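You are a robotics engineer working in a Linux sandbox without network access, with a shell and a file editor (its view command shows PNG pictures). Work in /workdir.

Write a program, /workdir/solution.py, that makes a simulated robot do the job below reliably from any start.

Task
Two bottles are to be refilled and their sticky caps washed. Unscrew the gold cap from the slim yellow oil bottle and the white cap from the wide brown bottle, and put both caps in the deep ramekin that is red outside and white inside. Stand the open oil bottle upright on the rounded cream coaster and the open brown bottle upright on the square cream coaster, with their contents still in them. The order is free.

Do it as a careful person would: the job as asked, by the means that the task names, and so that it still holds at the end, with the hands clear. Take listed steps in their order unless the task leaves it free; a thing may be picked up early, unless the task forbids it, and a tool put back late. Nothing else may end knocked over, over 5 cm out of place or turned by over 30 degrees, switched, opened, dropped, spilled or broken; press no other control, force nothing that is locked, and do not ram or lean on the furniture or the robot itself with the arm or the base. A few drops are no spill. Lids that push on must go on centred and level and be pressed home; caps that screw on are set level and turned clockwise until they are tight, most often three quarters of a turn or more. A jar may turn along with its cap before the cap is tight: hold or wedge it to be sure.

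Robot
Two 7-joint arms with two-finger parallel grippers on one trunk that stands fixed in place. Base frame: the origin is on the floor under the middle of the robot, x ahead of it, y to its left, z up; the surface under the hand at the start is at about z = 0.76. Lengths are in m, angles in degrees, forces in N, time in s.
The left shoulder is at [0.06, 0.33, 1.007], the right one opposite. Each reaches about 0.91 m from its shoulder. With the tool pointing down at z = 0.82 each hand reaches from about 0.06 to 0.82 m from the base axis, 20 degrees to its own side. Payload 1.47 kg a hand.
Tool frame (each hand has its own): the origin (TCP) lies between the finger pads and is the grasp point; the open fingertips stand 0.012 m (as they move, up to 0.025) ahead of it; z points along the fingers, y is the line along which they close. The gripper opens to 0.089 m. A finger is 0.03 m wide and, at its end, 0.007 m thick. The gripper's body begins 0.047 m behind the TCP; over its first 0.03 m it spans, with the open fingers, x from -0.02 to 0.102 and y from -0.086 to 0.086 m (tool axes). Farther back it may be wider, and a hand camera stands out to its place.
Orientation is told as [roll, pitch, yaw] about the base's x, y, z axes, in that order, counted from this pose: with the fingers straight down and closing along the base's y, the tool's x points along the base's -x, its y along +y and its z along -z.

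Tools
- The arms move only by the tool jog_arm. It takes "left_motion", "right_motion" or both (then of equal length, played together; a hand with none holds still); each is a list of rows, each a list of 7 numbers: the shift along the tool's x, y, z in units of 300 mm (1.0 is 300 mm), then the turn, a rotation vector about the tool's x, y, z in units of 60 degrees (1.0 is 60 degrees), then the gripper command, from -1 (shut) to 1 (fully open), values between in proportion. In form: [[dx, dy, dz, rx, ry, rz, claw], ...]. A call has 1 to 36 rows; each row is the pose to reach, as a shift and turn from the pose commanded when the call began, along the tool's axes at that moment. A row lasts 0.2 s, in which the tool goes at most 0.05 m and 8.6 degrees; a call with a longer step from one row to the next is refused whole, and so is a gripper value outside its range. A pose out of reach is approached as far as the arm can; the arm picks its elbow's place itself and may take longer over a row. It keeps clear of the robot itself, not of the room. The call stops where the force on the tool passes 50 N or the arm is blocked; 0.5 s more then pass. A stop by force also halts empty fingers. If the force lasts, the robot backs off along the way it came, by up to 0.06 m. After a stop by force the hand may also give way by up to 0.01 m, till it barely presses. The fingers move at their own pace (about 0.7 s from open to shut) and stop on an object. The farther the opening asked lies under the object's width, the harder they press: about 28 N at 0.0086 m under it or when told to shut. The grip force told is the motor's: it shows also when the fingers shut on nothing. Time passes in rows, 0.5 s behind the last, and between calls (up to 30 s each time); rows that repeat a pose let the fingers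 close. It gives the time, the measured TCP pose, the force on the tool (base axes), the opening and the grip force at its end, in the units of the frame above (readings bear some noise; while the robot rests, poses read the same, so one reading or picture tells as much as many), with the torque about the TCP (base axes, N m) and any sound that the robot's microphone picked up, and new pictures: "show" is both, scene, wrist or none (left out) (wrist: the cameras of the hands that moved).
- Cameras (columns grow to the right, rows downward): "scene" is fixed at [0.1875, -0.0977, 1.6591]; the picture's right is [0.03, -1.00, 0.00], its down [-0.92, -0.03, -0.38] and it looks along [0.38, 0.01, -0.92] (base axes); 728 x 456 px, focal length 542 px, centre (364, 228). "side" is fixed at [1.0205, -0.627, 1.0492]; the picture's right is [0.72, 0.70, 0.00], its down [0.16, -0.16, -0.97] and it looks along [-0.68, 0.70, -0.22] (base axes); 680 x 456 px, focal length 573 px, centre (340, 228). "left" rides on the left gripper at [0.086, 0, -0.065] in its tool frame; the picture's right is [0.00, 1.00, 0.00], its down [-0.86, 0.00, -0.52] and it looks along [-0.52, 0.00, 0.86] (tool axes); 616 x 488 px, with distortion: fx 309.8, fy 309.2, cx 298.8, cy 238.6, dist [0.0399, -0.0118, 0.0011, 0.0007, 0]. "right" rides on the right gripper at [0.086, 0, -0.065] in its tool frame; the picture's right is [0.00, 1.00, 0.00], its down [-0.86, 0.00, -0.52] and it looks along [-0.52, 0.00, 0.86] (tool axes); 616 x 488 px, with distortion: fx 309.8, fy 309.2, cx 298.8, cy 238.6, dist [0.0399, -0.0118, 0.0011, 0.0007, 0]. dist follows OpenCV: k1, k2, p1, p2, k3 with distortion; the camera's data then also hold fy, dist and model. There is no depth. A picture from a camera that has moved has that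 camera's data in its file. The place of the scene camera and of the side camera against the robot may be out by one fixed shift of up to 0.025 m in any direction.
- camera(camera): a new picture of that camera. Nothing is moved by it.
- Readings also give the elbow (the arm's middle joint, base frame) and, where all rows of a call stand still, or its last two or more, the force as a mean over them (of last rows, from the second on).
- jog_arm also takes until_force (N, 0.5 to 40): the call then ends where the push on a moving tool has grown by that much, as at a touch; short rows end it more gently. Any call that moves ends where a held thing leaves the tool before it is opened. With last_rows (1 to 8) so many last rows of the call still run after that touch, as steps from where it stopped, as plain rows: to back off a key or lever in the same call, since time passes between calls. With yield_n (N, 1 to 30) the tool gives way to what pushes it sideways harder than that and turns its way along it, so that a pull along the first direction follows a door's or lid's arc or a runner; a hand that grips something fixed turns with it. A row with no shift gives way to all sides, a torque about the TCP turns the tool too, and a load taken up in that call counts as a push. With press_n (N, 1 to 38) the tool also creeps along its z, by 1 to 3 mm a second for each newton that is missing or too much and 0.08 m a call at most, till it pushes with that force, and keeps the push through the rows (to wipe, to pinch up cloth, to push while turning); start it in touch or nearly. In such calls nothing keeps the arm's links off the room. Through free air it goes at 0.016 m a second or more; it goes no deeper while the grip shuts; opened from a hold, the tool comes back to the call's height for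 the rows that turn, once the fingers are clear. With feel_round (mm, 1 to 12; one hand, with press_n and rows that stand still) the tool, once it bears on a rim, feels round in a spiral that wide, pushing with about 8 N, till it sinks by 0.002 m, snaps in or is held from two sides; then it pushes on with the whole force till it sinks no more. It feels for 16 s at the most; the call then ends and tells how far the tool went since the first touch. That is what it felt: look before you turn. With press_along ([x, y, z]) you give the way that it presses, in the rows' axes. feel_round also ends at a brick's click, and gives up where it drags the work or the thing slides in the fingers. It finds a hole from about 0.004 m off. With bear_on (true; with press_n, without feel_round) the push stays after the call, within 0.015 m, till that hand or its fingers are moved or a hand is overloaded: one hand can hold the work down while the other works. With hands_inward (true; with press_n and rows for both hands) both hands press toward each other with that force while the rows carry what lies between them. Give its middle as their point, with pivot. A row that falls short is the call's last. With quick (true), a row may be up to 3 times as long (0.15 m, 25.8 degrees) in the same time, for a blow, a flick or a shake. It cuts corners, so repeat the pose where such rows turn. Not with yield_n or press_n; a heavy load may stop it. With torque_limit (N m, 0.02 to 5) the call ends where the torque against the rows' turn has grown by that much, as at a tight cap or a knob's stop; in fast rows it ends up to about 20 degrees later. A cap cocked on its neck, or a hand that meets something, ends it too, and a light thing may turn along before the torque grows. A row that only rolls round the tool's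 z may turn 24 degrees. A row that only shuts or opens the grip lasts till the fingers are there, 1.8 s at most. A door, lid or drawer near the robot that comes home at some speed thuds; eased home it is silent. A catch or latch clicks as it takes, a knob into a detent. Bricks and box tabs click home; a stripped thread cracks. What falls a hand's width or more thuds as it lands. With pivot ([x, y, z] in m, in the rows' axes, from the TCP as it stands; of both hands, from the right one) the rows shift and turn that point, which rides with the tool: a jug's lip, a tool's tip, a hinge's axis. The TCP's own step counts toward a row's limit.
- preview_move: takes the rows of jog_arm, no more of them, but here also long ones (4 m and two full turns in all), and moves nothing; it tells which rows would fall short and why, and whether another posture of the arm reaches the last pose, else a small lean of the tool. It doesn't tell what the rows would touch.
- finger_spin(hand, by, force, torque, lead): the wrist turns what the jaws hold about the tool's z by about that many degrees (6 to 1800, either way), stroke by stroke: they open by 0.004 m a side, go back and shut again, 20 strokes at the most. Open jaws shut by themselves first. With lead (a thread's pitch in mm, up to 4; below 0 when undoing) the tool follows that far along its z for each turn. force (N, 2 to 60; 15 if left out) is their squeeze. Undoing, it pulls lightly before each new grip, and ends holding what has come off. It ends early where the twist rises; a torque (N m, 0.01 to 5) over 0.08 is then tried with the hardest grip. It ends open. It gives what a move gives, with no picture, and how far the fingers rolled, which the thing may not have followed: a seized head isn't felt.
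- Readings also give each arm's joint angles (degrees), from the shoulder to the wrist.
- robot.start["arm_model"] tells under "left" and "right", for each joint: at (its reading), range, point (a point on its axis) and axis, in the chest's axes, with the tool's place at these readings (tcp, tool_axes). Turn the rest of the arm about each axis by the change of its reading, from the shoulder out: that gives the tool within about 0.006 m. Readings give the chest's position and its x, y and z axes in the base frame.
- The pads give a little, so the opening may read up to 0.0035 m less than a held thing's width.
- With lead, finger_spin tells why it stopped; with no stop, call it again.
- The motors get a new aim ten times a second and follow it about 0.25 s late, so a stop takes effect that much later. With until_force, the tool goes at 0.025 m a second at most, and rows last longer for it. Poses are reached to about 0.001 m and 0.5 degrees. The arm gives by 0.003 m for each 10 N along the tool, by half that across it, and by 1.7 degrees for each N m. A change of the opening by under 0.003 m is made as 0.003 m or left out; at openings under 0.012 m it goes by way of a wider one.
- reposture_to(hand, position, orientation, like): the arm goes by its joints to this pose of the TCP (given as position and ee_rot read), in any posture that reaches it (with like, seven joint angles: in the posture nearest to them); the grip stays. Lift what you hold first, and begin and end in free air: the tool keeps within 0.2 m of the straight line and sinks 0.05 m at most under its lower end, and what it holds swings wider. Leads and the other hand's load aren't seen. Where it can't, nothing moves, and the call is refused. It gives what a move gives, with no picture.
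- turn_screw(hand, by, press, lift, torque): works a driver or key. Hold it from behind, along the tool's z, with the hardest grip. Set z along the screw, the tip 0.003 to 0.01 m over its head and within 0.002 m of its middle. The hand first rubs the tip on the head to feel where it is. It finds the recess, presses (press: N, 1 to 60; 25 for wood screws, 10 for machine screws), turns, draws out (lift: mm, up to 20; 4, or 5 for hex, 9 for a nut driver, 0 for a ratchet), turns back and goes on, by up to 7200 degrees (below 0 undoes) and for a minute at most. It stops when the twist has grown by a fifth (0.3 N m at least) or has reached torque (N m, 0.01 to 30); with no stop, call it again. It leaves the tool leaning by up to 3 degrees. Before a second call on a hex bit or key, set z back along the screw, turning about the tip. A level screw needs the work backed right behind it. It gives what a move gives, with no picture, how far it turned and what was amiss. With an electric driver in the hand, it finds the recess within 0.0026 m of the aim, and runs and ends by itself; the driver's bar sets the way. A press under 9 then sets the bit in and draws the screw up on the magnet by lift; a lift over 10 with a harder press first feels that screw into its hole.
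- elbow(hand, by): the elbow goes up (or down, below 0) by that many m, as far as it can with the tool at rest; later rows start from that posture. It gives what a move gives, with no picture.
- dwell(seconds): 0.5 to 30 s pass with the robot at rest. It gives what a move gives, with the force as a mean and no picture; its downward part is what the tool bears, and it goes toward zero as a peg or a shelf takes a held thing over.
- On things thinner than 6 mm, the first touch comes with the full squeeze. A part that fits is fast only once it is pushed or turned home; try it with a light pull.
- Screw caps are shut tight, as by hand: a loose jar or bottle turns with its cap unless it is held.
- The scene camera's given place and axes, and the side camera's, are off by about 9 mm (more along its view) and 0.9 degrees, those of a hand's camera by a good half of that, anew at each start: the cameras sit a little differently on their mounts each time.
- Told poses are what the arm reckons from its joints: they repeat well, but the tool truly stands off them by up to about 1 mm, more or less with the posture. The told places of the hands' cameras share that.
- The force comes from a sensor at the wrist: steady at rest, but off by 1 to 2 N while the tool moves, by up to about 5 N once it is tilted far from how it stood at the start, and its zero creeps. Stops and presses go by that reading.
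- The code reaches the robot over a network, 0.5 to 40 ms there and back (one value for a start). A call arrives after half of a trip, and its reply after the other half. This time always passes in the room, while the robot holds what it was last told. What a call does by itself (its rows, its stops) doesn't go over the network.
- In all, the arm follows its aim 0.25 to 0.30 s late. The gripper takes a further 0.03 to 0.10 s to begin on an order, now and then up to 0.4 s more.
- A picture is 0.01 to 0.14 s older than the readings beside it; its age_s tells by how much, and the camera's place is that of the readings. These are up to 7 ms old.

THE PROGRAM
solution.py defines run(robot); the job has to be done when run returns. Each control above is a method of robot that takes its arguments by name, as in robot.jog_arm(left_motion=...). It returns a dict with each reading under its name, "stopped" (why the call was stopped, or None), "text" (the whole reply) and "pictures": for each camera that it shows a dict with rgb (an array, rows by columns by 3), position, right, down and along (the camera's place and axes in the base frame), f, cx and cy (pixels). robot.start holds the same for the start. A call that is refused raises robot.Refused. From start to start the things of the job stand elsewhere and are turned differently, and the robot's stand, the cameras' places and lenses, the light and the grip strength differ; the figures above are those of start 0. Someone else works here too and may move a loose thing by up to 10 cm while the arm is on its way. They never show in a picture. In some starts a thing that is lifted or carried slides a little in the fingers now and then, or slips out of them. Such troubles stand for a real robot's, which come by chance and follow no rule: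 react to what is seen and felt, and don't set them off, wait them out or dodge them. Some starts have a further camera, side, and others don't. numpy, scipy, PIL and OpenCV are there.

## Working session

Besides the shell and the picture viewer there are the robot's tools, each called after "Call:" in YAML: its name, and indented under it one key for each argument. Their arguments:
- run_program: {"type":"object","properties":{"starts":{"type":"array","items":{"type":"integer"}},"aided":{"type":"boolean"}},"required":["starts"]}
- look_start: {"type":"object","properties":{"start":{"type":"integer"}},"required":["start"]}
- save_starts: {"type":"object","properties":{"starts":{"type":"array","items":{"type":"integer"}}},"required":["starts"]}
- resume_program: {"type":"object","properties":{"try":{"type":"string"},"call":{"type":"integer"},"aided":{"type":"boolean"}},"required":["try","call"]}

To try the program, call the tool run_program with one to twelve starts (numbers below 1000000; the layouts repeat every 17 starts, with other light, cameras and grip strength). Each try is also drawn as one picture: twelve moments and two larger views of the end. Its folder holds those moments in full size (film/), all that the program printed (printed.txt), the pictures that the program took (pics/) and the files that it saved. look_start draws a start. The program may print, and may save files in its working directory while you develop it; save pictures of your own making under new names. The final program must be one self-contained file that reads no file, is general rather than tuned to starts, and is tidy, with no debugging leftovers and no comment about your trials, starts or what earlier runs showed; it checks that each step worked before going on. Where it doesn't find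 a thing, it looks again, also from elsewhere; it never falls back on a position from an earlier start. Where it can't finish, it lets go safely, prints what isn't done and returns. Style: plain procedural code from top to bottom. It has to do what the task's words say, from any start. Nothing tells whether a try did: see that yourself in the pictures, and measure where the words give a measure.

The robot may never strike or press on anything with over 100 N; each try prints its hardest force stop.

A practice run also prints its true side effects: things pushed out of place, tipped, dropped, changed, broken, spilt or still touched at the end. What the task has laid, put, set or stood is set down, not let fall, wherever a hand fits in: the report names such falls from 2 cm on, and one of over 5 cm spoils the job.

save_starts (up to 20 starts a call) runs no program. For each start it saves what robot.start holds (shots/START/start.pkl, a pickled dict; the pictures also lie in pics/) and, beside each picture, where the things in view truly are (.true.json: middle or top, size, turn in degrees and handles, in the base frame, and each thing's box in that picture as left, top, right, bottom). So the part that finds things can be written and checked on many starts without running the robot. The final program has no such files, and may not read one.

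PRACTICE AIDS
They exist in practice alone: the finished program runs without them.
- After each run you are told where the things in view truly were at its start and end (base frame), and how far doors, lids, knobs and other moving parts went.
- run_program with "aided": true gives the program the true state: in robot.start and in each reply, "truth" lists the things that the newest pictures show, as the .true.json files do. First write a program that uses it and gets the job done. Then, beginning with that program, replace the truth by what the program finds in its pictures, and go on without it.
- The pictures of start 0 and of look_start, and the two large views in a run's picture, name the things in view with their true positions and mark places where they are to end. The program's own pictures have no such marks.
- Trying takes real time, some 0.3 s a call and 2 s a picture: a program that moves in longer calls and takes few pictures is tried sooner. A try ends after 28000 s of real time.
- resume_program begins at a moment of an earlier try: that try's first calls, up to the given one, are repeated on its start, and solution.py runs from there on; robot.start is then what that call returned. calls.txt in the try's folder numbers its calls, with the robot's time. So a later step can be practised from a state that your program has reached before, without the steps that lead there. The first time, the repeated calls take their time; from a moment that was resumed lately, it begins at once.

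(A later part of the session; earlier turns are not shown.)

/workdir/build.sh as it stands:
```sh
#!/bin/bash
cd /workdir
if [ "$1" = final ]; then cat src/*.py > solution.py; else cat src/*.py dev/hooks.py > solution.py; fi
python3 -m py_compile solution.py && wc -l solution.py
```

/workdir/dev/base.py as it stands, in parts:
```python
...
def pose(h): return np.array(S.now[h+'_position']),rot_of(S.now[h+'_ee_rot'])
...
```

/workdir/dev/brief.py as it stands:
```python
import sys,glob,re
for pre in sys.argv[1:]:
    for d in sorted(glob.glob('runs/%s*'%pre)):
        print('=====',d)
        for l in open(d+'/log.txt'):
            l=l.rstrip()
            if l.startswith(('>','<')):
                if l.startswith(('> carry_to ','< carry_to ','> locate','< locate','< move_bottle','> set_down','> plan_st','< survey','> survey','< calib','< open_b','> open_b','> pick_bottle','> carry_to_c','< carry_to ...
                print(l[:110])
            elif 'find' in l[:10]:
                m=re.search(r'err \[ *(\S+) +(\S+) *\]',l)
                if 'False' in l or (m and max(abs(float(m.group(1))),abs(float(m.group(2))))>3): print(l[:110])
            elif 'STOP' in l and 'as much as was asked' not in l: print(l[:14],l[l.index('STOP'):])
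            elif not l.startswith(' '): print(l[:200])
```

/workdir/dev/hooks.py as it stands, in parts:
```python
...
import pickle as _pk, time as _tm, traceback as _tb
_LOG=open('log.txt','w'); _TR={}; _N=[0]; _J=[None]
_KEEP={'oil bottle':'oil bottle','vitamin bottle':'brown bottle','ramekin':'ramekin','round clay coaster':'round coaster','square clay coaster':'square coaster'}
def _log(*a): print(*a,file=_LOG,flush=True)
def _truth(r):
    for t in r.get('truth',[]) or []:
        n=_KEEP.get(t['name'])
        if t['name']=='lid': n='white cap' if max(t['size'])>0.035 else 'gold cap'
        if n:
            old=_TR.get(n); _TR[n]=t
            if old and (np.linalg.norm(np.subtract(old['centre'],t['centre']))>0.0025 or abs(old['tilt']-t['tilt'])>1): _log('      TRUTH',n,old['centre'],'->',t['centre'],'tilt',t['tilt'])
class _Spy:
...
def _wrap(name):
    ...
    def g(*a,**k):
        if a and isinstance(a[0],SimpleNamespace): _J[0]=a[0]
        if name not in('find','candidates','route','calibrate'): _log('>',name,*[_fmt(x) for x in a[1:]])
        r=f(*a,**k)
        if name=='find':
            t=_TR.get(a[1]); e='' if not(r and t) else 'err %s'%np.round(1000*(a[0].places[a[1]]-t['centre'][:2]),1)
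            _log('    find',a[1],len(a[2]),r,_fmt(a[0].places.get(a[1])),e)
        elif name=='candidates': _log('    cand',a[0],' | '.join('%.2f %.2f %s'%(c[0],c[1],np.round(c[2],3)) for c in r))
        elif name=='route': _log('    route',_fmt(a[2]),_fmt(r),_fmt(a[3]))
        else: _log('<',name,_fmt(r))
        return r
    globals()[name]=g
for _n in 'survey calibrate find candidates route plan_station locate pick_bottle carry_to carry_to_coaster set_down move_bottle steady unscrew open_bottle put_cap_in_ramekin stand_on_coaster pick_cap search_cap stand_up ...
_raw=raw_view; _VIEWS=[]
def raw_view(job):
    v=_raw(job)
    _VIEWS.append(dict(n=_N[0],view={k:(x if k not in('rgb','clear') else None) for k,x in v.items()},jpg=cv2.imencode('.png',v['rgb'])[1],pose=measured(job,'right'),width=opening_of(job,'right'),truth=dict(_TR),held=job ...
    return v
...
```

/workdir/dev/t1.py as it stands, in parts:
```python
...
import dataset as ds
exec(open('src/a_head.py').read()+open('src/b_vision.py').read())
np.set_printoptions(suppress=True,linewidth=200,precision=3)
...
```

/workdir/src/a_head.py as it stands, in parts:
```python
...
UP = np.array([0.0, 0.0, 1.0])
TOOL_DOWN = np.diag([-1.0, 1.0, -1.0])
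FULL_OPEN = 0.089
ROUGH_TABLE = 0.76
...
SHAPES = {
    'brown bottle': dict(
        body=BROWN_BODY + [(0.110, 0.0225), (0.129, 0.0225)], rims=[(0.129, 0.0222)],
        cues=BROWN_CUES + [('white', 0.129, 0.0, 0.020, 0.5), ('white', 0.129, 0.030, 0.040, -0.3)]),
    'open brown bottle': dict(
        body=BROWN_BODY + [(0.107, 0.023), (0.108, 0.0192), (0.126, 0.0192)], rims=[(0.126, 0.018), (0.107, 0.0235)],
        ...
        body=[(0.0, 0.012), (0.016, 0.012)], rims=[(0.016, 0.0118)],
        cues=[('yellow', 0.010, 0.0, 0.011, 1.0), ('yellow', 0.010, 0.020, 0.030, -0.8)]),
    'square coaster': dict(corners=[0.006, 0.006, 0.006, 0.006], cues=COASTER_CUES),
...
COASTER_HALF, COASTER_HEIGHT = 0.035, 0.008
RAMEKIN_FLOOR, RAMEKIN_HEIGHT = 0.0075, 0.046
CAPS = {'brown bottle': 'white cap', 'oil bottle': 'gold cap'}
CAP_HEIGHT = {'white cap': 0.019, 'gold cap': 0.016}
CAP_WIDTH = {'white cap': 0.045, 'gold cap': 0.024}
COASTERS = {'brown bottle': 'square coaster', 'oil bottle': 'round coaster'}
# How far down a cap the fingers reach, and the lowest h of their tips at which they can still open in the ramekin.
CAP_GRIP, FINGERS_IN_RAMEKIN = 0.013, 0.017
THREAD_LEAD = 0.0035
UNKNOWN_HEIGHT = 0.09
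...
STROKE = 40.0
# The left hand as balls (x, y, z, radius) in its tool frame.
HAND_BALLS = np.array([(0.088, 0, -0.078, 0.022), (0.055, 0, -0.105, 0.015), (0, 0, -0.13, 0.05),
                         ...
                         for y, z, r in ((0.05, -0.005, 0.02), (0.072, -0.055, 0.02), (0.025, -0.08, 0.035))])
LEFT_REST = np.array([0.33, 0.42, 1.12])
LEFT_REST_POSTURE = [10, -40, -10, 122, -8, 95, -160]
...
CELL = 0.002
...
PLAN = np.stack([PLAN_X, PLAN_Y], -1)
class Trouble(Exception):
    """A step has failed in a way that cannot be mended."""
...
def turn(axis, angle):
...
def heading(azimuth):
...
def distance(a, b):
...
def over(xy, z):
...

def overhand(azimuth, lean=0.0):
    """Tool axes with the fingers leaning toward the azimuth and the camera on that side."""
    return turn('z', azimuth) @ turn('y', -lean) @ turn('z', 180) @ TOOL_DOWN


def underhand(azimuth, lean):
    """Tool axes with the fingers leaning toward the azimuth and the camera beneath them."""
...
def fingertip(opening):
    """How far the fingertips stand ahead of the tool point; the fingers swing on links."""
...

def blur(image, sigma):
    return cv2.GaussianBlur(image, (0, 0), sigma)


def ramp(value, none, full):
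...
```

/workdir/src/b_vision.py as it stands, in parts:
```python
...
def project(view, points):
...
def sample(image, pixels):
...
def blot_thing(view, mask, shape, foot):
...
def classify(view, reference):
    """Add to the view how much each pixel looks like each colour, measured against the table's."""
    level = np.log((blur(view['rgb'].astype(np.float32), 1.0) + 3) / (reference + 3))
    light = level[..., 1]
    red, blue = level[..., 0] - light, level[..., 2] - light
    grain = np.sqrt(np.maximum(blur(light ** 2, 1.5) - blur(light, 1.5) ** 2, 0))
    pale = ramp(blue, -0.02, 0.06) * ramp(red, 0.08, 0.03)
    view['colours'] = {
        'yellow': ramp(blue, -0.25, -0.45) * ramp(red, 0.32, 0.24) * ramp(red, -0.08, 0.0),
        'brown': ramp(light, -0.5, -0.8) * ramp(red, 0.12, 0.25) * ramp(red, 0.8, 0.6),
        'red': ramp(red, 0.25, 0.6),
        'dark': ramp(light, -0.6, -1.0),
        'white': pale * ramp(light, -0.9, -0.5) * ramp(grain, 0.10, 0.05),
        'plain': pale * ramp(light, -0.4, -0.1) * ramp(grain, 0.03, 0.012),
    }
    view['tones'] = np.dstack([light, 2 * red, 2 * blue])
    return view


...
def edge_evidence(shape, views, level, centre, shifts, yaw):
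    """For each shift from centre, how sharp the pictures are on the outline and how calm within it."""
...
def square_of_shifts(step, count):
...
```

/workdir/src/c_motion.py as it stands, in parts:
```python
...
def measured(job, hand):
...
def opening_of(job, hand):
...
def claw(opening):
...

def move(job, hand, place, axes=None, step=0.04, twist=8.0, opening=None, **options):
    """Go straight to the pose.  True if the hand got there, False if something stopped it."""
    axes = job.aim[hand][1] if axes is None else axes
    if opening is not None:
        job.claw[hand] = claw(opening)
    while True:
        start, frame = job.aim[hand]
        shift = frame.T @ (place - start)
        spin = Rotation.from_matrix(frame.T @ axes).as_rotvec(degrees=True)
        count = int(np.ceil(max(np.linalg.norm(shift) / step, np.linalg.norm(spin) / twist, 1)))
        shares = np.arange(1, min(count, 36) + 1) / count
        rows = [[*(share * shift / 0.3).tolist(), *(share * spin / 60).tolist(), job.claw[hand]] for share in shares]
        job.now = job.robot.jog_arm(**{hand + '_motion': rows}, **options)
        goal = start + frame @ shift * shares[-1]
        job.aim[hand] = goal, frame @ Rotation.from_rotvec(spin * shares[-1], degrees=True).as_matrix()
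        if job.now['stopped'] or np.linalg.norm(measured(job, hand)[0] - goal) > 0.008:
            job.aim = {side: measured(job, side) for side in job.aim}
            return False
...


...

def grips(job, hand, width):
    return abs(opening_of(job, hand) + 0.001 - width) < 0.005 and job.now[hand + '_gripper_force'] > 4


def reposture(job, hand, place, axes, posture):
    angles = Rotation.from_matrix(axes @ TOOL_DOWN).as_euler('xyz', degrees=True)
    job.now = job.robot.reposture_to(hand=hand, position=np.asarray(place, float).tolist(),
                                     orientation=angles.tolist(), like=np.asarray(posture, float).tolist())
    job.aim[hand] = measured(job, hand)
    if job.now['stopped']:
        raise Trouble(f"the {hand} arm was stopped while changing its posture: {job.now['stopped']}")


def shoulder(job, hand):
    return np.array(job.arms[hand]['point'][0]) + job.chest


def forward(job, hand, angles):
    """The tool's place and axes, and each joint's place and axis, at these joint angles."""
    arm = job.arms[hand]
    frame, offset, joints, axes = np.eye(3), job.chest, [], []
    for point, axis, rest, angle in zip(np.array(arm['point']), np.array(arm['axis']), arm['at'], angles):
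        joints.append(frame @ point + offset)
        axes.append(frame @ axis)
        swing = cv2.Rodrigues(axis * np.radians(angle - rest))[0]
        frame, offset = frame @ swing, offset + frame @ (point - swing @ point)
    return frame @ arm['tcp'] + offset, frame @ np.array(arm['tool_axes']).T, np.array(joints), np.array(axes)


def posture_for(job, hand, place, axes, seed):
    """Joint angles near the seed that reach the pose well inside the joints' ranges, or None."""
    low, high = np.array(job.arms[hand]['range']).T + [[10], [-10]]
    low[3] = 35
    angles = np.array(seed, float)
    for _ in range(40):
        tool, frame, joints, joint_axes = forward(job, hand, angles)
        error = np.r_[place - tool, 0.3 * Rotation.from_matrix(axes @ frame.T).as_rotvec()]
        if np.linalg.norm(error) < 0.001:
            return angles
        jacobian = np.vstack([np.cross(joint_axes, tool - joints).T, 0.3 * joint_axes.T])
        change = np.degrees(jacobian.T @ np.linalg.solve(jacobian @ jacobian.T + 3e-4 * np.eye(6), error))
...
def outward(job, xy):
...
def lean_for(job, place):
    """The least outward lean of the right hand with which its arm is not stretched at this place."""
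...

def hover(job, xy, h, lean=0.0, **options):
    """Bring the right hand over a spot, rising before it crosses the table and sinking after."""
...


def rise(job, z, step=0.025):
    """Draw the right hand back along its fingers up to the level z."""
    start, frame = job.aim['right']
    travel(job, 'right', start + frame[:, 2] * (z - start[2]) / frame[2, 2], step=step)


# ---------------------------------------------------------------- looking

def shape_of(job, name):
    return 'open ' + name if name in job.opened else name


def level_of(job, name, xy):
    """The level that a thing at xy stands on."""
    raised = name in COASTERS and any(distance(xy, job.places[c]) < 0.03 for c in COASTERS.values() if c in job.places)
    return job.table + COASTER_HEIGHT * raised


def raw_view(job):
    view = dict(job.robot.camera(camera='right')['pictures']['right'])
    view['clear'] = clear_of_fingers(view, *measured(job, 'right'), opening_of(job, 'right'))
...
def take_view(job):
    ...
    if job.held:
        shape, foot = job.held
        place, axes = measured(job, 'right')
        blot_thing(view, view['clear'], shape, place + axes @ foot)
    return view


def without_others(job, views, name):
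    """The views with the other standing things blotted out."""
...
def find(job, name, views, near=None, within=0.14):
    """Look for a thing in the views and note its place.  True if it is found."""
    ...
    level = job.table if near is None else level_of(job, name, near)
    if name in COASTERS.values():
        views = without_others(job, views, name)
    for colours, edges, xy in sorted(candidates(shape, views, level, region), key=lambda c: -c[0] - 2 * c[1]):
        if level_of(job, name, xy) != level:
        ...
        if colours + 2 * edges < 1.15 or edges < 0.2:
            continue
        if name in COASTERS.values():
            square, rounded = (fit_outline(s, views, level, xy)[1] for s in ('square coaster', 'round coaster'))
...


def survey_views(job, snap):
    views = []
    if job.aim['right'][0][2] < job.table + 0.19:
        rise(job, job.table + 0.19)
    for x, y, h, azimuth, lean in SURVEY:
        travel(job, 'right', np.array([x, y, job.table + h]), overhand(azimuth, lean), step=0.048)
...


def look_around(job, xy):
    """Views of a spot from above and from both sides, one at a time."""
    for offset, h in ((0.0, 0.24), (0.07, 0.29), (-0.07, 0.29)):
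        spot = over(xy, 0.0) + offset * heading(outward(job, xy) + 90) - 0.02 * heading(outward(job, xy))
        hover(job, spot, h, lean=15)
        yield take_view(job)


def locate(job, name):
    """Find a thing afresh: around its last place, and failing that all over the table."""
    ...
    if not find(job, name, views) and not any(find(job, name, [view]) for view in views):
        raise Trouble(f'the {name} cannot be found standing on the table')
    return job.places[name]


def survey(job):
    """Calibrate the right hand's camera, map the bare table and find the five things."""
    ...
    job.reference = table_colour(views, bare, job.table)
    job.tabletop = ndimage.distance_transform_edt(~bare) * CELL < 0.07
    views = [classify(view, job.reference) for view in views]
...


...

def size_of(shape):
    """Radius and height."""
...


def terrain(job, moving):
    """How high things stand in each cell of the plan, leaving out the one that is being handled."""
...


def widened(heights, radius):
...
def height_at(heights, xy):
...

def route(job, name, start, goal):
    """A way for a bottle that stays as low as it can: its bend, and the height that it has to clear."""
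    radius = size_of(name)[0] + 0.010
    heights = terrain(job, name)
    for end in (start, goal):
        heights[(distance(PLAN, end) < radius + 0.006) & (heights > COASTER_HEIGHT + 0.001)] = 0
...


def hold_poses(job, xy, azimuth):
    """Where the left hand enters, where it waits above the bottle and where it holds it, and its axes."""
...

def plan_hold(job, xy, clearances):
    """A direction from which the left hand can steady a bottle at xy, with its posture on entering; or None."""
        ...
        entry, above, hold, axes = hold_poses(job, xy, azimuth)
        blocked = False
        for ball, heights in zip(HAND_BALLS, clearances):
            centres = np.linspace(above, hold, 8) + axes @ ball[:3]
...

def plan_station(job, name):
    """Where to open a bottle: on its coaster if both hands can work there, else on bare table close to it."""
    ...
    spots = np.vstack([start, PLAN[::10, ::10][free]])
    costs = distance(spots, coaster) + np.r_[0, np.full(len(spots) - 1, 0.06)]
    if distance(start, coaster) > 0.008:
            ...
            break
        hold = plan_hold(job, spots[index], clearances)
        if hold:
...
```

View /workdir/view/a.png

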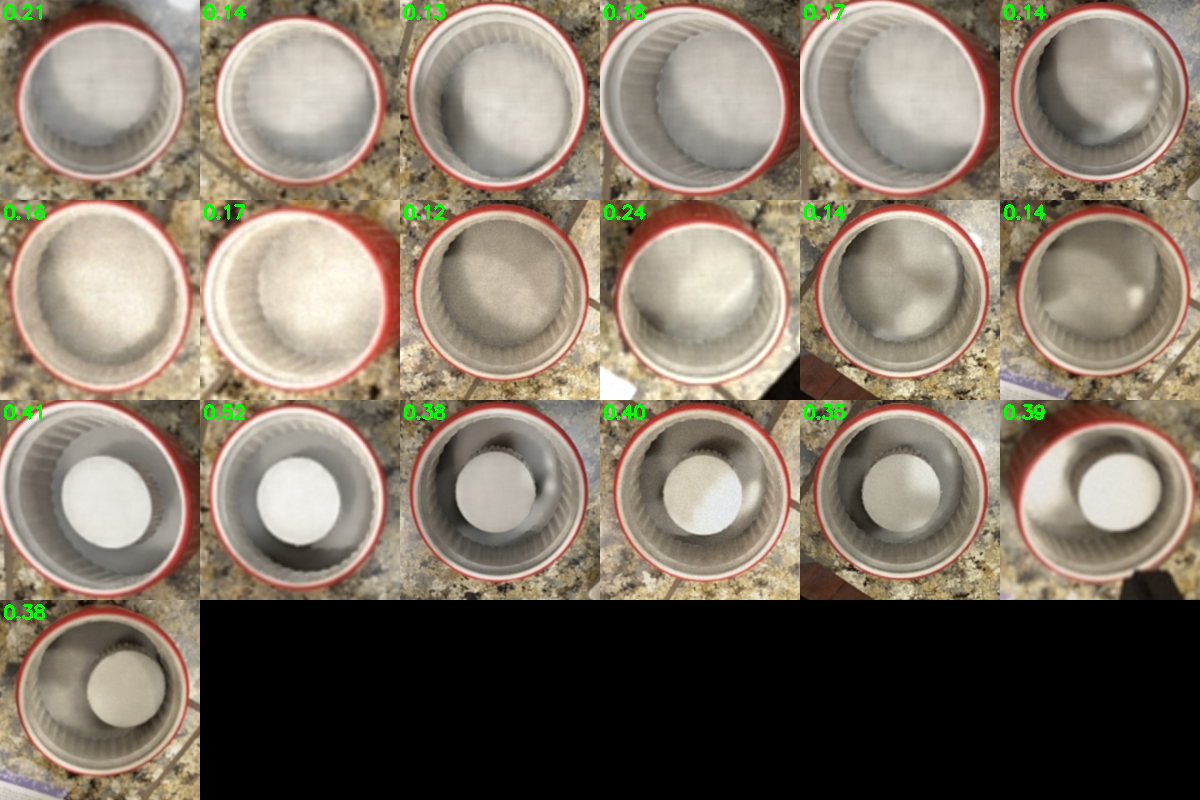

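```bash
cd /workdir && cp -r src src_v1 && python3 - <<'EOF'
p='src/a_head.py'; s=open(p).read()
s=s.replace("""        cues=[('yellow', 0.010, 0.0, 0.011, 1.0), ('yellow', 0.010, 0.020, 0.030, -0.8)]),""","""        cues=[('gold', 0.012, 0.0, 0.011, 1.0), ('gold', 0.012, 0.018, 0.028, -0.8)]),""")
a=s.index("CAP_HEIGHT = {"); b=s.index("COASTERS = {")
s=s[:a]+s[b:]
s=s.replace("""# How far down a cap the fingers reach, and the lowest h of their tips at which they can still open in the ramekin.
CAP_GRIP, FINGERS_IN_RAMEKIN = 0.013, 0.017
""","""# How far the fingers reach down past the top of a cap, and of a bottle that they carry.
CAP_GRIP, BOTTLE_GRIP = 0.011, 0.016
# The ramekin tapers: with their tips below this h the fingers cannot open off the white cap.
FINGERS_IN_RAMEKIN = 0.025
# At this h the right hand passes over everything on the table.
CROSSING = 0.19
""")
a=s.index("# The left hand as balls"); b=s.index("LEFT_REST =")
s=s[:a]+s[b:]
s=s.replace('''def overhand(azimuth, lean=0.0):
    """Tool axes with the fingers leaning toward the azimuth and the camera on that side."""
    return turn('z', azimuth) @ turn('y', -lean) @ turn('z', 180) @ TOOL_DOWN
''','''def overhand(azimuth, lean=0.0, roll=0.0):
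    """Tool axes with the fingers leaning toward the azimuth and the camera on that side, or rolled off it."""
    return turn('z', azimuth) @ turn('y', -lean) @ turn('z', 180 + roll) @ TOOL_DOWN
''')
s=s.replace('''def blur(''','''def hand_balls(opening):
    """A hand with its camera and wrist as balls (x, y, z, radius) in its tool frame."""
    fingers = ((opening / 2 + 0.005, -0.005, 0.02), (opening / 2 + 0.028, -0.055, 0.02), (0.025, -0.08, 0.035))
    return np.array([(0.088, 0, -0.078, 0.022), (0.055, 0, -0.105, 0.015),
                     (0, 0, -0.13, 0.05), (0, 0, -0.19, 0.045), (0, 0, -0.25, 0.05)]
                    + [(0, side * y, z, radius) for side in (-1, 1) for y, z, radius in fingers])


def size_of(shape):
    """Radius and height."""
    if 'corners' in SHAPES[shape]:
        return COASTER_HALF * np.sqrt(2), COASTER_HEIGHT
    heights, radii = np.array(SHAPES[shape]['body']).T
    return radii.max(), heights.max()


def top_width(shape):
    return 2 * SHAPES[shape]['body'][-1][1]


def blur(''')
open(p,'w').write(s)

p='src/b_vision.py'; s=open(p).read()
s=s.replace("""        'brown': ramp(""","""        'gold': ramp(blue, -0.25, -0.45) * ramp(red, 0.55, 0.4) * ramp(red, -0.08, 0.0),
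        'brown': ramp(""")
s+='''

def shows_cap_in_ramekin(view, cap, foot):
    """Whether the view shows the cap inside the ramekin that stands at foot."""
    shifts = square_of_shifts(0.001, 34)
    reach = np.linalg.norm(shifts, axis=1)
    if cap == 'white cap':
        return edge_evidence(cap, [view], foot[2] + RAMEKIN_FLOOR, foot[:2], shifts[reach < 0.0145], 0).max() > 0.28
    mouth = project(view, foot + over(shifts[reach < 0.034], RAMEKIN_HEIGHT))
    return sample(view['colours']['gold'], mouth[None]).mean() > 0.03
'''
open(p,'w').write(s)

p='src/c_motion.py'; s=open(p).read()
a=s.index("def move("); b=s.index("def shoulder(")
s=s[:a]+'''def grips(job, hand, width):
    return abs(opening_of(job, hand) + 0.001 - width) < 0.005 and job.now[hand + '_gripper_force'] > 4


def held_foot(job):
    place, axes = measured(job, 'right')
    return place + axes @ job.foot_in_hand


def note(job, reply):
    """Keep the robot's reply.  If the carried thing has left the fingers, mark where to look for it."""
    job.now = reply
    if job.held and not grips(job, 'right', top_width(shape_of(job, job.held))):
        job.places[job.held], job.held = held_foot(job)[:2], None


def move(job, hand, place, axes=None, step=0.04, twist=8.0, opening=None, **options):
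    """Go straight to the pose.  True if the hand got there, False if something stopped it."""
    axes = job.aim[hand][1] if axes is None else axes
    if opening is not None:
        job.claw[hand] = claw(opening)
    while True:
        start, frame = job.aim[hand]
        shift = frame.T @ (place - start)
        spin = Rotation.from_matrix(frame.T @ axes).as_rotvec(degrees=True)
        count = int(np.ceil(max(np.linalg.norm(shift) / step, np.linalg.norm(spin) / twist, 1)))
        shares = np.arange(1, min(count, 36) + 1) / count
        rows = [[*(share * shift / 0.3).tolist(), *(share * spin / 60).tolist(), job.claw[hand]] for share in shares]
        note(job, job.robot.jog_arm(**{hand + '_motion': rows}, **options))
        goal = start + frame @ shift * shares[-1]
        job.aim[hand] = goal, frame @ Rotation.from_rotvec(spin * shares[-1], degrees=True).as_matrix()
        if job.now['stopped'] or np.linalg.norm(measured(job, hand)[0] - goal) > 0.008:
            job.aim = {side: measured(job, side) for side in job.aim}
            return False
        if count <= 36:
            return True


def travel(job, hand, place, axes=None, **options):
    """A move through free air.  It goes on if it is cut short by the loss of the carried thing."""
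    if np.linalg.norm(measured(job, hand)[0] - job.aim[hand][0]) > 0.0015:
        job.aim[hand] = measured(job, hand)
    held = job.held
    while not move(job, hand, place, axes, **options):
        if held == job.held:
            raise Trouble(f"the {hand} hand did not get to {np.round(place, 2)}: {job.now['stopped'] or 'too far'}")
        held = job.held


def reposture(job, hand, place, axes, posture):
    angles = Rotation.from_matrix(axes @ TOOL_DOWN).as_euler('xyz', degrees=True)
    for _ in range(2):
        held = job.held
        note(job, job.robot.reposture_to(hand=hand, position=np.asarray(place, float).tolist(),
                                         orientation=angles.tolist(), like=np.asarray(posture, float).tolist()))
        job.aim[hand] = measured(job, hand)
        if not job.now['stopped']:
            return
        if held == job.held:
            break
    raise Trouble(f"the {hand} arm was stopped while changing its posture: {job.now['stopped']}")


def set_fingers(job, hand, opening):
    job.claw[hand] = claw(opening)
    note(job, job.robot.jog_arm(**{hand + '_motion': [[0, 0, 0, 0, 0, 0, job.claw[hand]]] * 3}))


def load(job):
    """The downward pull on the right hand at rest."""
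    note(job, job.robot.dwell(seconds=0.5))
    return -job.now['right_ft_force'][2]


'''+s[b:]
a=s.index("def hover("); b=s.index("# ---------------------------------------------------------------- looking")
s=s[:a]+'''def rise(job, z, step=0.025):
    """Draw the right hand back along its fingers up to the level z, unless it is that high."""
    start, frame = job.aim['right']
    if start[2] < z - 0.003:
        travel(job, 'right', start + frame[:, 2] * (z - start[2]) / frame[2, 2], step=step)


def hover(job, place, lean=0.0, roll=0.0, **options):
    """Bring the right hand to a place, rising before it crosses the table and sinking after."""
    way = [place]
    if distance(job.aim['right'][0], place) > 0.02:
        rise(job, job.table + CROSSING)
        if place[2] < job.table + CROSSING - 0.005:
            way = [over(place, job.table + CROSSING), place]
    for point in way:
        axes = overhand(outward(job, place), max(lean, lean_for(job, point)), roll)
        travel(job, 'right', point, axes, **options)


'''+s[b:]
s=s.replace("""        shape, foot = job.held
        place, axes = measured(job, 'right')
        blot_thing(view, view['clear'], shape, place + axes @ foot)
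""","""        blot_thing(view, view['clear'], shape_of(job, job.held), held_foot(job))
""")
s=s.replace("""    raised = name in COASTERS and any(distance(xy, job.places[c]) < 0.03 for c in COASTERS.values() if c in job.places)
""","""    coasters = [job.places[coaster] for coaster in COASTERS.values() if coaster in job.places]
    raised = 'body' in SHAPES[name] and any(distance(xy, coaster) < 0.03 for coaster in coasters)
""")
s=s.replace("""    if name in COASTERS.values():
        views = without_others(job, views, name)
""","""    if name in CAPS.values():
        region = region & job.bare
    if name in CAPS.values() or name in COASTERS.values():
        views = without_others(job, views, name)
""")
s=s.replace("""    if job.aim['right'][0][2] < job.table + 0.19:
        rise(job, job.table + 0.19)
    for x""","""    rise(job, job.table + CROSSING)
    for x""")
s=s.replace("""        spot = over(xy, 0.0) + offset * heading(outward(job, xy) + 90) - 0.02 * heading(outward(job, xy))
        hover(job, spot, h, lean=15)
""","""        aside = offset * heading(outward(job, xy) + 90) - 0.02 * heading(outward(job, xy))
        hover(job, over(xy, job.table + h) + aside, lean=15)
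""")
s=s.replace("cannot be found standing on the table","cannot be found on the table")
a=s.index("def size_of("); b=s.index("def terrain(")
s=s[:a]+s[b:]
s=s.replace('''def route(''','''def obstacles(job, moving):
    """The terrain widened for each of the hand's balls."""
    heights = terrain(job, moving)
    return [widened(heights, radius + 0.012) for radius in hand_balls(FULL_OPEN)[:, 3]]


def intrusion(job, maps, way, axes, opening):
    """How far, in all, the obstacles stand up into the hand along its way."""
    total = 0.0
    for ball, heights in zip(hand_balls(opening), maps):
        centres = way + axes @ ball[:3]
        room = np.maximum(centres[:, 2] - ball[3] - 0.01 - job.table, 0.001)
        total += max(0.0, (height_at(heights, centres) - room).max())
    return total


def roomiest_roll(job, name, place, lean, opening):
    """The roll with which the right hand, reaching down to the named thing, keeps clearest of the others."""
    maps, azimuth = obstacles(job, name), outward(job, place)
    way = place - np.linspace(0, 0.1, 6)[:, None] * overhand(azimuth, lean)[:, 2]
    return min((0, 30, -30, 60, -60, 90, -90, 120, -120),
               key=lambda roll: intrusion(job, maps, way, overhand(azimuth, lean, roll), opening) + 5e-5 * abs(roll))


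def free_spots(job, name):
    """Spots of bare table on which the thing can stand clear of all others."""
    return PLAN[::10, ::10][widened(terrain(job, name), size_of(name)[0] + 0.015)[::10, ::10] == 0]


def route(''')
a=s.index("        blocked = False\n"); b=s.index("            continue\n        side =")
s=s[:a]+"""        if outward(job, xy) - (azimuth - STROKE) > 155 or intrusion(job, maps, np.linspace(above, hold, 8), axes, FULL_OPEN):
"""+s[b:]
s=s.replace("def plan_hold(job, xy, clearances):","def plan_hold(job, xy, maps):")
a=s.index("    heights = terrain(job, name)\n    clearances"); b=s.index("    costs = distance(spots, coaster)")
s=s[:a]+"""    maps = obstacles(job, name)
    start, coaster = job.places[name], job.places[COASTERS[name]]
    spots = np.vstack([start, free_spots(job, name)])
"""+s[b:]
s=s.replace("plan_hold(job, spots[index], clearances)","plan_hold(job, spots[index], maps)")
open(p,'w').write(s)
EOF
cat > src/d_job.py <<'EOF'


# ---------------------------------------------------------------- carrying

def grasp_place(xy, top, axes, width, depth):
    """The tool point at which the fingers reach this deep past the top of a thing this wide."""
    return over(xy, top - depth / 2) + axes[:, 2] * (depth / 2 - fingertip(width))


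def let_go(job, gap):
    """Open the right hand by this gap beyond the width of what it grips."""
    job.held = None
    set_fingers(job, 'right', opening_of(job, 'right') + gap)


def pick_up(job, name, least_lean=0.0):
    """Grip a bottle or a loose cap by its top, where the last look finds it.  True if the hand has it."""
    shape = shape_of(job, name)
    width, height = top_width(shape), size_of(shape)[1]
    for _ in range(4):
        xy = job.places[name]
        foot = over(xy, level_of(job, name, xy))
        lean = max(least_lean, lean_for(job, foot + (height + 0.07) * UP))
        depth = BOTTLE_GRIP if name in COASTERS else CAP_GRIP
        place = grasp_place(xy, foot[2] + height, overhand(outward(job, xy), lean), width, depth)
        roll = 0 if name in COASTERS else roomiest_roll(job, name, place, lean, width + 0.028)
        axes = overhand(outward(job, xy), lean, roll)
        hover(job, place - 0.065 * axes[:, 2], lean, roll, opening=width + 0.028)
        if not find(job, name, [take_view(job)], xy):
            locate(job, name)
        elif distance(job.places[name], xy) < 0.008:
            break
    else:
        return False
    if move(job, 'right', place + over(job.places[name] - xy, 0.0), axes, step=0.008, until_force=4):
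        set_fingers(job, 'right', 0)
        if grips(job, 'right', width):
            job.held, job.foot_in_hand = name, axes.T @ (foot - place)
            del job.places[name]
            return True
        set_fingers(job, 'right', width + 0.028)
    rise(job, job.table + CROSSING)
    return False


def bring(job, xy, z, **options):
    """Move the foot of the held thing to this point, upright.  False if the move was cut short."""
    axes = turn('z', outward(job, xy) - outward(job, held_foot(job))) @ job.aim['right'][1]
    return move(job, 'right', over(xy, z) - axes @ job.foot_in_hand, axes, **options)


def carry_to(job, goal):
    """Take the held thing low over the table to above the goal.  False if it leaves the fingers."""
    name, start = job.held, held_foot(job)
    bend, height = route(job, name, start[:2], goal)
    z = max(job.table + height + 0.012, start[2])
    for xy, step in ((start, 0.008), (bend, 0.018), (goal, 0.018)):
        arrived = bring(job, xy, z, step=step, twist=5)
        if not job.held:
            return False
        if not arrived:
            raise Trouble(f"the way of the {name} is blocked: {job.now['stopped'] or 'too far'}")
    return True


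def lookout(job, coaster):
    """A spot beside the coaster from which the camera sees it past the held bottle."""
    heights = widened(terrain(job, job.held), size_of(job.held)[0] + 0.012)
    angles = np.arange(-100, 101, 20)
    spots = coaster - 0.085 * heading(outward(job, coaster) + angles)[:, :2]
    costs = (8 * np.maximum(height_at(heights, spots), COASTER_HEIGHT) + distance(spots, held_foot(job))
             + np.abs(angles) * 0.001 + (distance(spots, shoulder(job, 'right')) < 0.24))
    return spots[np.argmin(costs)]


def carry_to_coaster(job):
    """Take the held bottle to above its coaster.  False if the coaster is not seen there or the bottle is lost."""
    coaster = COASTERS[job.held]
    for _ in range(3):
        expected = job.places[coaster]
        if not carry_to(job, lookout(job, expected)) or not find(job, coaster, [take_view(job)], expected):
            return False
        if distance(job.places[coaster], expected) > 0.02:
            continue
        expected = job.places[coaster]
        if not carry_to(job, expected):
            return False
        if not find(job, coaster, [take_view(job)], expected) or distance(job.places[coaster], expected) < 0.012:
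            job.places[coaster] = expected
            return True
    return False


def set_down(job):
    """Lower the held thing until it touches, let go of it and draw back."""
    name, foot = job.held, held_foot(job)
    level = level_of(job, name, foot)
    if foot[2] > level + 0.03:
        bring(job, foot, level + 0.025, step=0.01, until_force=4)
    if job.held:
        bring(job, foot, level - 0.014, step=0.002, until_force=2.5)
    job.places[name] = foot[:2]
    if job.held:
        let_go(job, 0.012)
    rise(job, job.table + CROSSING + 0.02)


def set_aside(job):
    """Stand the held thing on the nearest free spot."""
    spots = free_spots(job, job.held)
    costs = distance(spots, held_foot(job)) + (distance(spots, shoulder(job, 'right')) > 0.66)
    if carry_to(job, spots[np.argmin(costs)]):
        set_down(job)


def move_bottle(job, name, goal):
    """Carry a bottle to a spot, or to its coaster if that is the goal, and stand it there."""
    coaster = COASTERS[name]
    onto_coaster = distance(goal, job.places[coaster]) < 0.001
    beyond = over(goal, job.table + 0.17) + 0.04 * onto_coaster * heading(outward(job, goal))
    if not pick_up(job, name, lean_for(job, beyond)):
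        return
    if carry_to_coaster(job) if onto_coaster else carry_to(job, goal):
        set_down(job)
    elif job.held:
        set_aside(job)
        locate(job, coaster)
    else:
        set_fingers(job, 'right', top_width(name) + 0.028)
        rise(job, job.table + CROSSING + 0.02)


# ---------------------------------------------------------------- unscrewing

def watch(job, xy):
    """Put the right hand where it sees the spot and leaves the left hand room."""
    azimuth = -100.0
    rise(job, job.table + CROSSING + 0.01)
    travel(job, 'right', over(xy, job.table + 0.23) + 0.13 * heading(azimuth), overhand(azimuth))


def withdraw_left(job):
    xy, azimuth = job.left_at
    entry, above, _, _ = hold_poses(job, xy, azimuth)
    watch(job, xy)
    if measured(job, 'left')[0][2] < above[2] - 0.005:
        set_fingers(job, 'left', FULL_OPEN)
        travel(job, 'left', above, step=0.015)
    travel(job, 'left', entry)
    reposture(job, 'left', LEFT_REST, underhand(25, 0), LEFT_REST_POSTURE)
    job.left_at = None


def steady(job, name, azimuth, posture):
    """Take hold of the standing bottle with the left hand.  True if it has it."""
    xy, ramekin = job.places[name], job.places['ramekin']
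    entry, above, hold, axes = hold_poses(job, xy, azimuth)
    watch(job, xy)
    job.left_at = xy, azimuth
    reposture(job, 'left', entry, axes, posture)
    travel(job, 'left', above, axes, opening=FULL_OPEN)
    view = take_view(job)
    find(job, 'ramekin', [view], ramekin)
    if not find(job, name, [view], xy) or distance(job.places[name], xy) > 0.008:
        return False
    if distance(job.places['ramekin'], ramekin) > 0.01 or not move(job, 'left', hold, step=0.01, until_force=5):
        return False
    set_fingers(job, 'left', 0)
    return grips(job, 'left', 2 * size_of(name)[0])


def unscrew(job, name, azimuth):
    """Turn the cap of the steadied bottle anticlockwise, stroke by stroke, until a light pull lifts it."""
    cap, xy = CAPS[name], job.places[name]
    width = top_width(cap)
    first, last = overhand(azimuth - STROKE), overhand(azimuth + STROKE)
    top = level_of(job, name, xy) + size_of(name)[1]
    place = grasp_place(xy, top, first, width, CAP_GRIP)
    travel(job, 'right', place + 0.075 * UP, overhand(azimuth), opening=width + 0.02)
    travel(job, 'right', place + 0.045 * UP, first)
    if find(job, name, [take_view(job)], xy, within=0.015):
        place = grasp_place(job.places[name], top, first, width, CAP_GRIP)
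    if not move(job, 'right', place, step=0.006, opening=width + 0.012, until_force=4):
        return
    slack, highest = load(job), place[2] + 0.004
    for _ in range(16):
        set_fingers(job, 'right', 0)
        place = over(place, min(place[2] + THREAD_LEAD * 2 * STROKE / 360, highest))
        if not grips(job, 'right', width) or not move(job, 'right', place, last):
            break
        move(job, 'right', place + 0.005 * UP, step=0.003)
        if load(job) - slack < 1.5 and move(job, 'right', place + 0.025 * UP, step=0.003, until_force=4):
            if grips(job, 'right', width) and grips(job, 'left', 2 * size_of(name)[0]):
                job.held, job.foot_in_hand = cap, (fingertip(width) - CAP_GRIP + size_of(cap)[1]) * UP
                job.opened.add(name)
                return
        move(job, 'right', place, last, step=0.003)
        set_fingers(job, 'right', width + 0.012)
        travel(job, 'right', place, first, twist=20)
    set_fingers(job, 'right', width + 0.012)


def open_bottle(job, name):
    """Stand the bottle where both hands can work on it and take its cap off."""
    for _ in range(8):
        locate(job, name)
        station, (azimuth, posture) = plan_station(job, name)
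        if distance(station, job.places[name]) > 0.001:
            move_bottle(job, name, station)
            continue
        if steady(job, name, azimuth, posture):
            unscrew(job, name, azimuth)
        withdraw_left(job)
        if name in job.opened:
            return
    raise Trouble(f'the {CAPS[name]} does not come off')


# ---------------------------------------------------------------- the ramekin

def lies_in_ramekin(job, cap):
    locate(job, 'ramekin')
    for view in look_around(job, job.places['ramekin']):
        if shows_cap_in_ramekin(view, cap, over(job.places['ramekin'], job.table)):
            return True
    return False


def release_in_ramekin(job, width, slack):
    """Let go of the cap and rise out of the ramekin with nothing hanging on the fingers."""
    for _ in range(3):
        depth = job.aim['right'][0]
        let_go(job, 0.004)
        rise(job, depth[2] + 0.006, step=0.003)
        if load(job) - slack > 1.0:
            set_fingers(job, 'right', width - 0.005)
            set_fingers(job, 'right', width + 0.003)
        rise(job, depth[2] + 0.03, step=0.004)
        set_fingers(job, 'right', 0)
        if not grips(job, 'right', width):
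            break
        move(job, 'right', depth, step=0.003, until_force=3)
    rise(job, job.table + CROSSING)


def put_in_ramekin(job):
    """Set the held cap down in the middle of the ramekin, on the floor or on the cap that lies there."""
    width = top_width(job.held)
    for _ in range(5):
        xy = job.places['ramekin']
        lean = lean_for(job, over(xy, job.table + 0.08))
        lowest = grasp_place(xy, job.table + FINGERS_IN_RAMEKIN + CAP_GRIP, overhand(outward(job, xy), lean), width, CAP_GRIP)
        roll = roomiest_roll(job, 'ramekin', lowest, lean, width)
        axes = overhand(outward(job, xy), lean, roll)
        hover(job, over(lowest - 0.03 * axes[:, 0], job.table + 0.16), lean, roll)
        if not job.held:
            return
        if not find(job, 'ramekin', [take_view(job)], xy):
            locate(job, 'ramekin')
        elif distance(job.places['ramekin'], xy) < 0.01:
            lowest, xy = lowest + over(job.places['ramekin'] - xy, 0.0), job.places['ramekin']
            travel(job, 'right', lowest + 0.045 * UP, axes, step=0.02)
            if find(job, 'ramekin', [take_view(job)], xy) and distance(job.places['ramekin'], xy) > 0.008:
                continue
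            slack = load(job)
            if job.held:
                move(job, 'right', lowest, step=0.003, until_force=3)
                release_in_ramekin(job, width, slack)
                return
    raise Trouble('the ramekin does not stay in one place')


def cap_to_ramekin(job, cap):
    """See that the cap ends in the ramekin, fetching it from the table if it has got away."""
    for _ in range(5):
        if job.held:
            put_in_ramekin(job)
        if lies_in_ramekin(job, cap):
            job.places.pop(cap, None)
            return
        job.places.setdefault(cap, job.places['ramekin'])
        locate(job, cap)
        pick_up(job, cap)
    raise Trouble(f'the {cap} does not get into the ramekin')


# ---------------------------------------------------------------- the job

def on_coaster(job, name):
    return distance(locate(job, name), job.places[COASTERS[name]]) < 0.008


def bottle_to_coaster(job, name):
    for _ in range(6):
        if on_coaster(job, name):
            return
        if distance(job.places[name], job.places[COASTERS[name]]) > 0.03:
            locate(job, COASTERS[name])
        move_bottle(job, name, job.places[COASTERS[name]])
    raise Trouble(f'the {name} does not get onto its coaster')


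def let_go_safely(job):
    """After a failure: free both hands, putting down whatever the right one carries."""
    if not job.held:
        set_fingers(job, 'right', min(opening_of(job, 'right') + 0.012, FULL_OPEN))
    if job.left_at:
        withdraw_left(job)
    if job.held:
        set_aside(job)
    rise(job, job.table + CROSSING)


def left_undone(job, name):
    """What a fresh look shows to be still missing for this bottle."""
    if name not in job.opened:
        return [f'the {name} is still shut']
    undone = []
    if not on_coaster(job, name):
        undone.append(f'the {name} is not on the {COASTERS[name]}')
    if not lies_in_ramekin(job, CAPS[name]):
        undone.append(f'the {CAPS[name]} is not in the ramekin')
    return undone


def run(robot):
    start = robot.start
    job = SimpleNamespace(robot=robot, now=start, arms=start['arm_model'], chest=np.array(start['chest position']),
                          table=ROUGH_TABLE, claw={'left': 1.0, 'right': 1.0}, places={}, opened=set(),
                          held=None, left_at=None)
    job.aim = {hand: measured(job, hand) for hand in ('left', 'right')}
    undone = {name: [f'the {name} and its cap are not dealt with'] for name in COASTERS}
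    try:
        survey(job)
        for _ in range(3):
            for name in [name for name in COASTERS if undone[name]]:
                try:
                    if name not in job.opened:
                        open_bottle(job, name)
                    cap_to_ramekin(job, CAPS[name])
                    bottle_to_coaster(job, name)
                except (Trouble, robot.Refused) as trouble:
                    print('Trouble:', trouble)
                    let_go_safely(job)
            views = survey_views(job, take_view)
            for coaster in COASTERS.values():
                find(job, coaster, views)
            for name in COASTERS:
                undone[name] = left_undone(job, name)
            if not any(undone.values()):
                break
        hover(job, np.array([0.4, -0.25, job.table + 0.33]))
    except (Trouble, robot.Refused) as trouble:
        print('Giving up:', trouble)
    for item in sum(undone.values(), []):
        print('Not done:', item)
EOF
python3 - <<'EOF'
p='/workdir/dev/hooks.py'; s=open(p).read()
a=s.index("for _n in 'survey"); b=s.index(".split(): _wrap")
s=s[:a]+"for _n in 'survey calibrate find candidates route plan_station locate pick_up carry_to carry_to_coaster set_down set_aside move_bottle steady unscrew open_bottle put_in_ramekin release_in_ramekin cap_to_ramekin bottle_to_coaster lies_in_ramekin roomiest_roll left_undone let_go_safely stand_up'"+s[b:]
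s=s.replace("held=job.held,","held=job.held and (shape_of(job,job.held),job.foot_in_hand),")
open(p,'w').write(s)
p='/workdir/dev/brief.py'; s=open(p).read()
s='''import sys,glob,re
for pre in sys.argv[1:]:
    for d in sorted(glob.glob('runs/%s*'%pre)):
        out=[]; last=''
        for l in open(d+'/log.txt'):
            l=l.rstrip()
            if l.startswith('  #'): last=l.split()[0]
            if l.startswith('>'):
                w=l.split()
                if w[1] in('move_bottle','steady','unscrew','put_in_ramekin','set_aside','let_go_safely','stand_up'): out.append(w[1][:6]+last)
                if w[1]=='pick_up' and 'cap' in l: out.append('PICKCAP'+last)
            elif l.startswith('<'):
                w=l.split()
                if 'False' in l or (w[1]=='roomiest_roll' and w[2]!='0') or (w[1]=='left_undone' and w[2]!='()'): out.append('['+l[2:80]+last+']')
            elif 'find' in l[:10]:
                m=re.search(r'err \\[ *(\\S+) +(\\S+) *\\]',l)
                if 'False' in l: out.append('no:'+l.split()[1][:5]+last)
                elif m and max(abs(float(m.group(1))),abs(float(m.group(2))))>3.5: out.append('ERR:'+l.split()[1][:5]+last+'(%s,%s)'%m.groups())
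            elif 'STOP' in l and 'as much as was asked' not in l: out.append('\\n   '+last+' '+l[l.index('STOP'):]+'\\n')
            elif 'MOVED' in l: out.append('\\n   '+last+' '+l.strip()+'\\n')
            elif not l.startswith(' ') and not l.startswith('real'): out.append('\\n'+l[:200])
        print('==',d,' '.join(out))
'''
open(p,'w').write(s)
p='/workdir/dev/hooks.py'; s=open(p).read()
s=s.replace("""            if old and (np""","""            if old and _J[0] is not None and n not in(_J[0].held,CAPS.get(_J[0].held)) and np.linalg.norm(np.subtract(old['centre'],t['centre']))>0.008 and n not in _SKIP: _log('      MOVED',n,old['centre'],'->',t['centre'],'tilt',t['tilt'])
            if old and (np""").replace("_LOG=open","_SKIP=set(); _LOG=open")
s=s.replace("""        r=f(*a,**k)
        if name=='find':""","""        if name=='unscrew': _SKIP.add(CAPS[a[1]])
        r=f(*a,**k)
        _SKIP.clear() if name=='unscrew' else 0
        if name=='find':""")
open(p,'w').write(s)
EOF
./build.sh; python3 -m pyflakes solution.py 2>/dev/null | head; grep -n "CAP_HEIGHT\|CAP_WIDTH\|HAND_BALLS\|washed" src/*.py
```

```text
1229 solution.py
```

```bash
cd /workdir && python3 - <<'EOF'
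p='src/d_job.py'; s=open(p).read()
s=s.replace("""    if measured(job, 'left')[0][2] < above[2] - 0.005:
        set_fingers(job, 'left', FULL_OPEN)
        travel(job, 'left', above, step=0.015)
    travel(job, 'left', entry)
""","""    if distance(measured(job, 'left')[0], above) < 0.05:
        set_fingers(job, 'left', FULL_OPEN)
        travel(job, 'left', above, step=0.015)
        travel(job, 'left', entry)
""")
open(p,'w').write(s)
p='src/c_motion.py'; s=open(p).read()
s=s.replace("""    if name in CAPS.values():
        region = region & job.bare
    if name in CAPS.values() or name in COASTERS.values():
        views = without_others(job, views, name)
""","""    if name in CAPS.values() or name in COASTERS.values():
        region = region & (ndimage.distance_transform_edt(~job.bare) * CELL < 0.02)
        views = without_others(job, views, name)
""")
s=s.replace("    job.tabletop = ndimage.distance","    job.bare = job.tabletop = ndimage.distance")
open(p,'w').write(s)
EOF
./build.sh
```

```text
1228 solution.py
```

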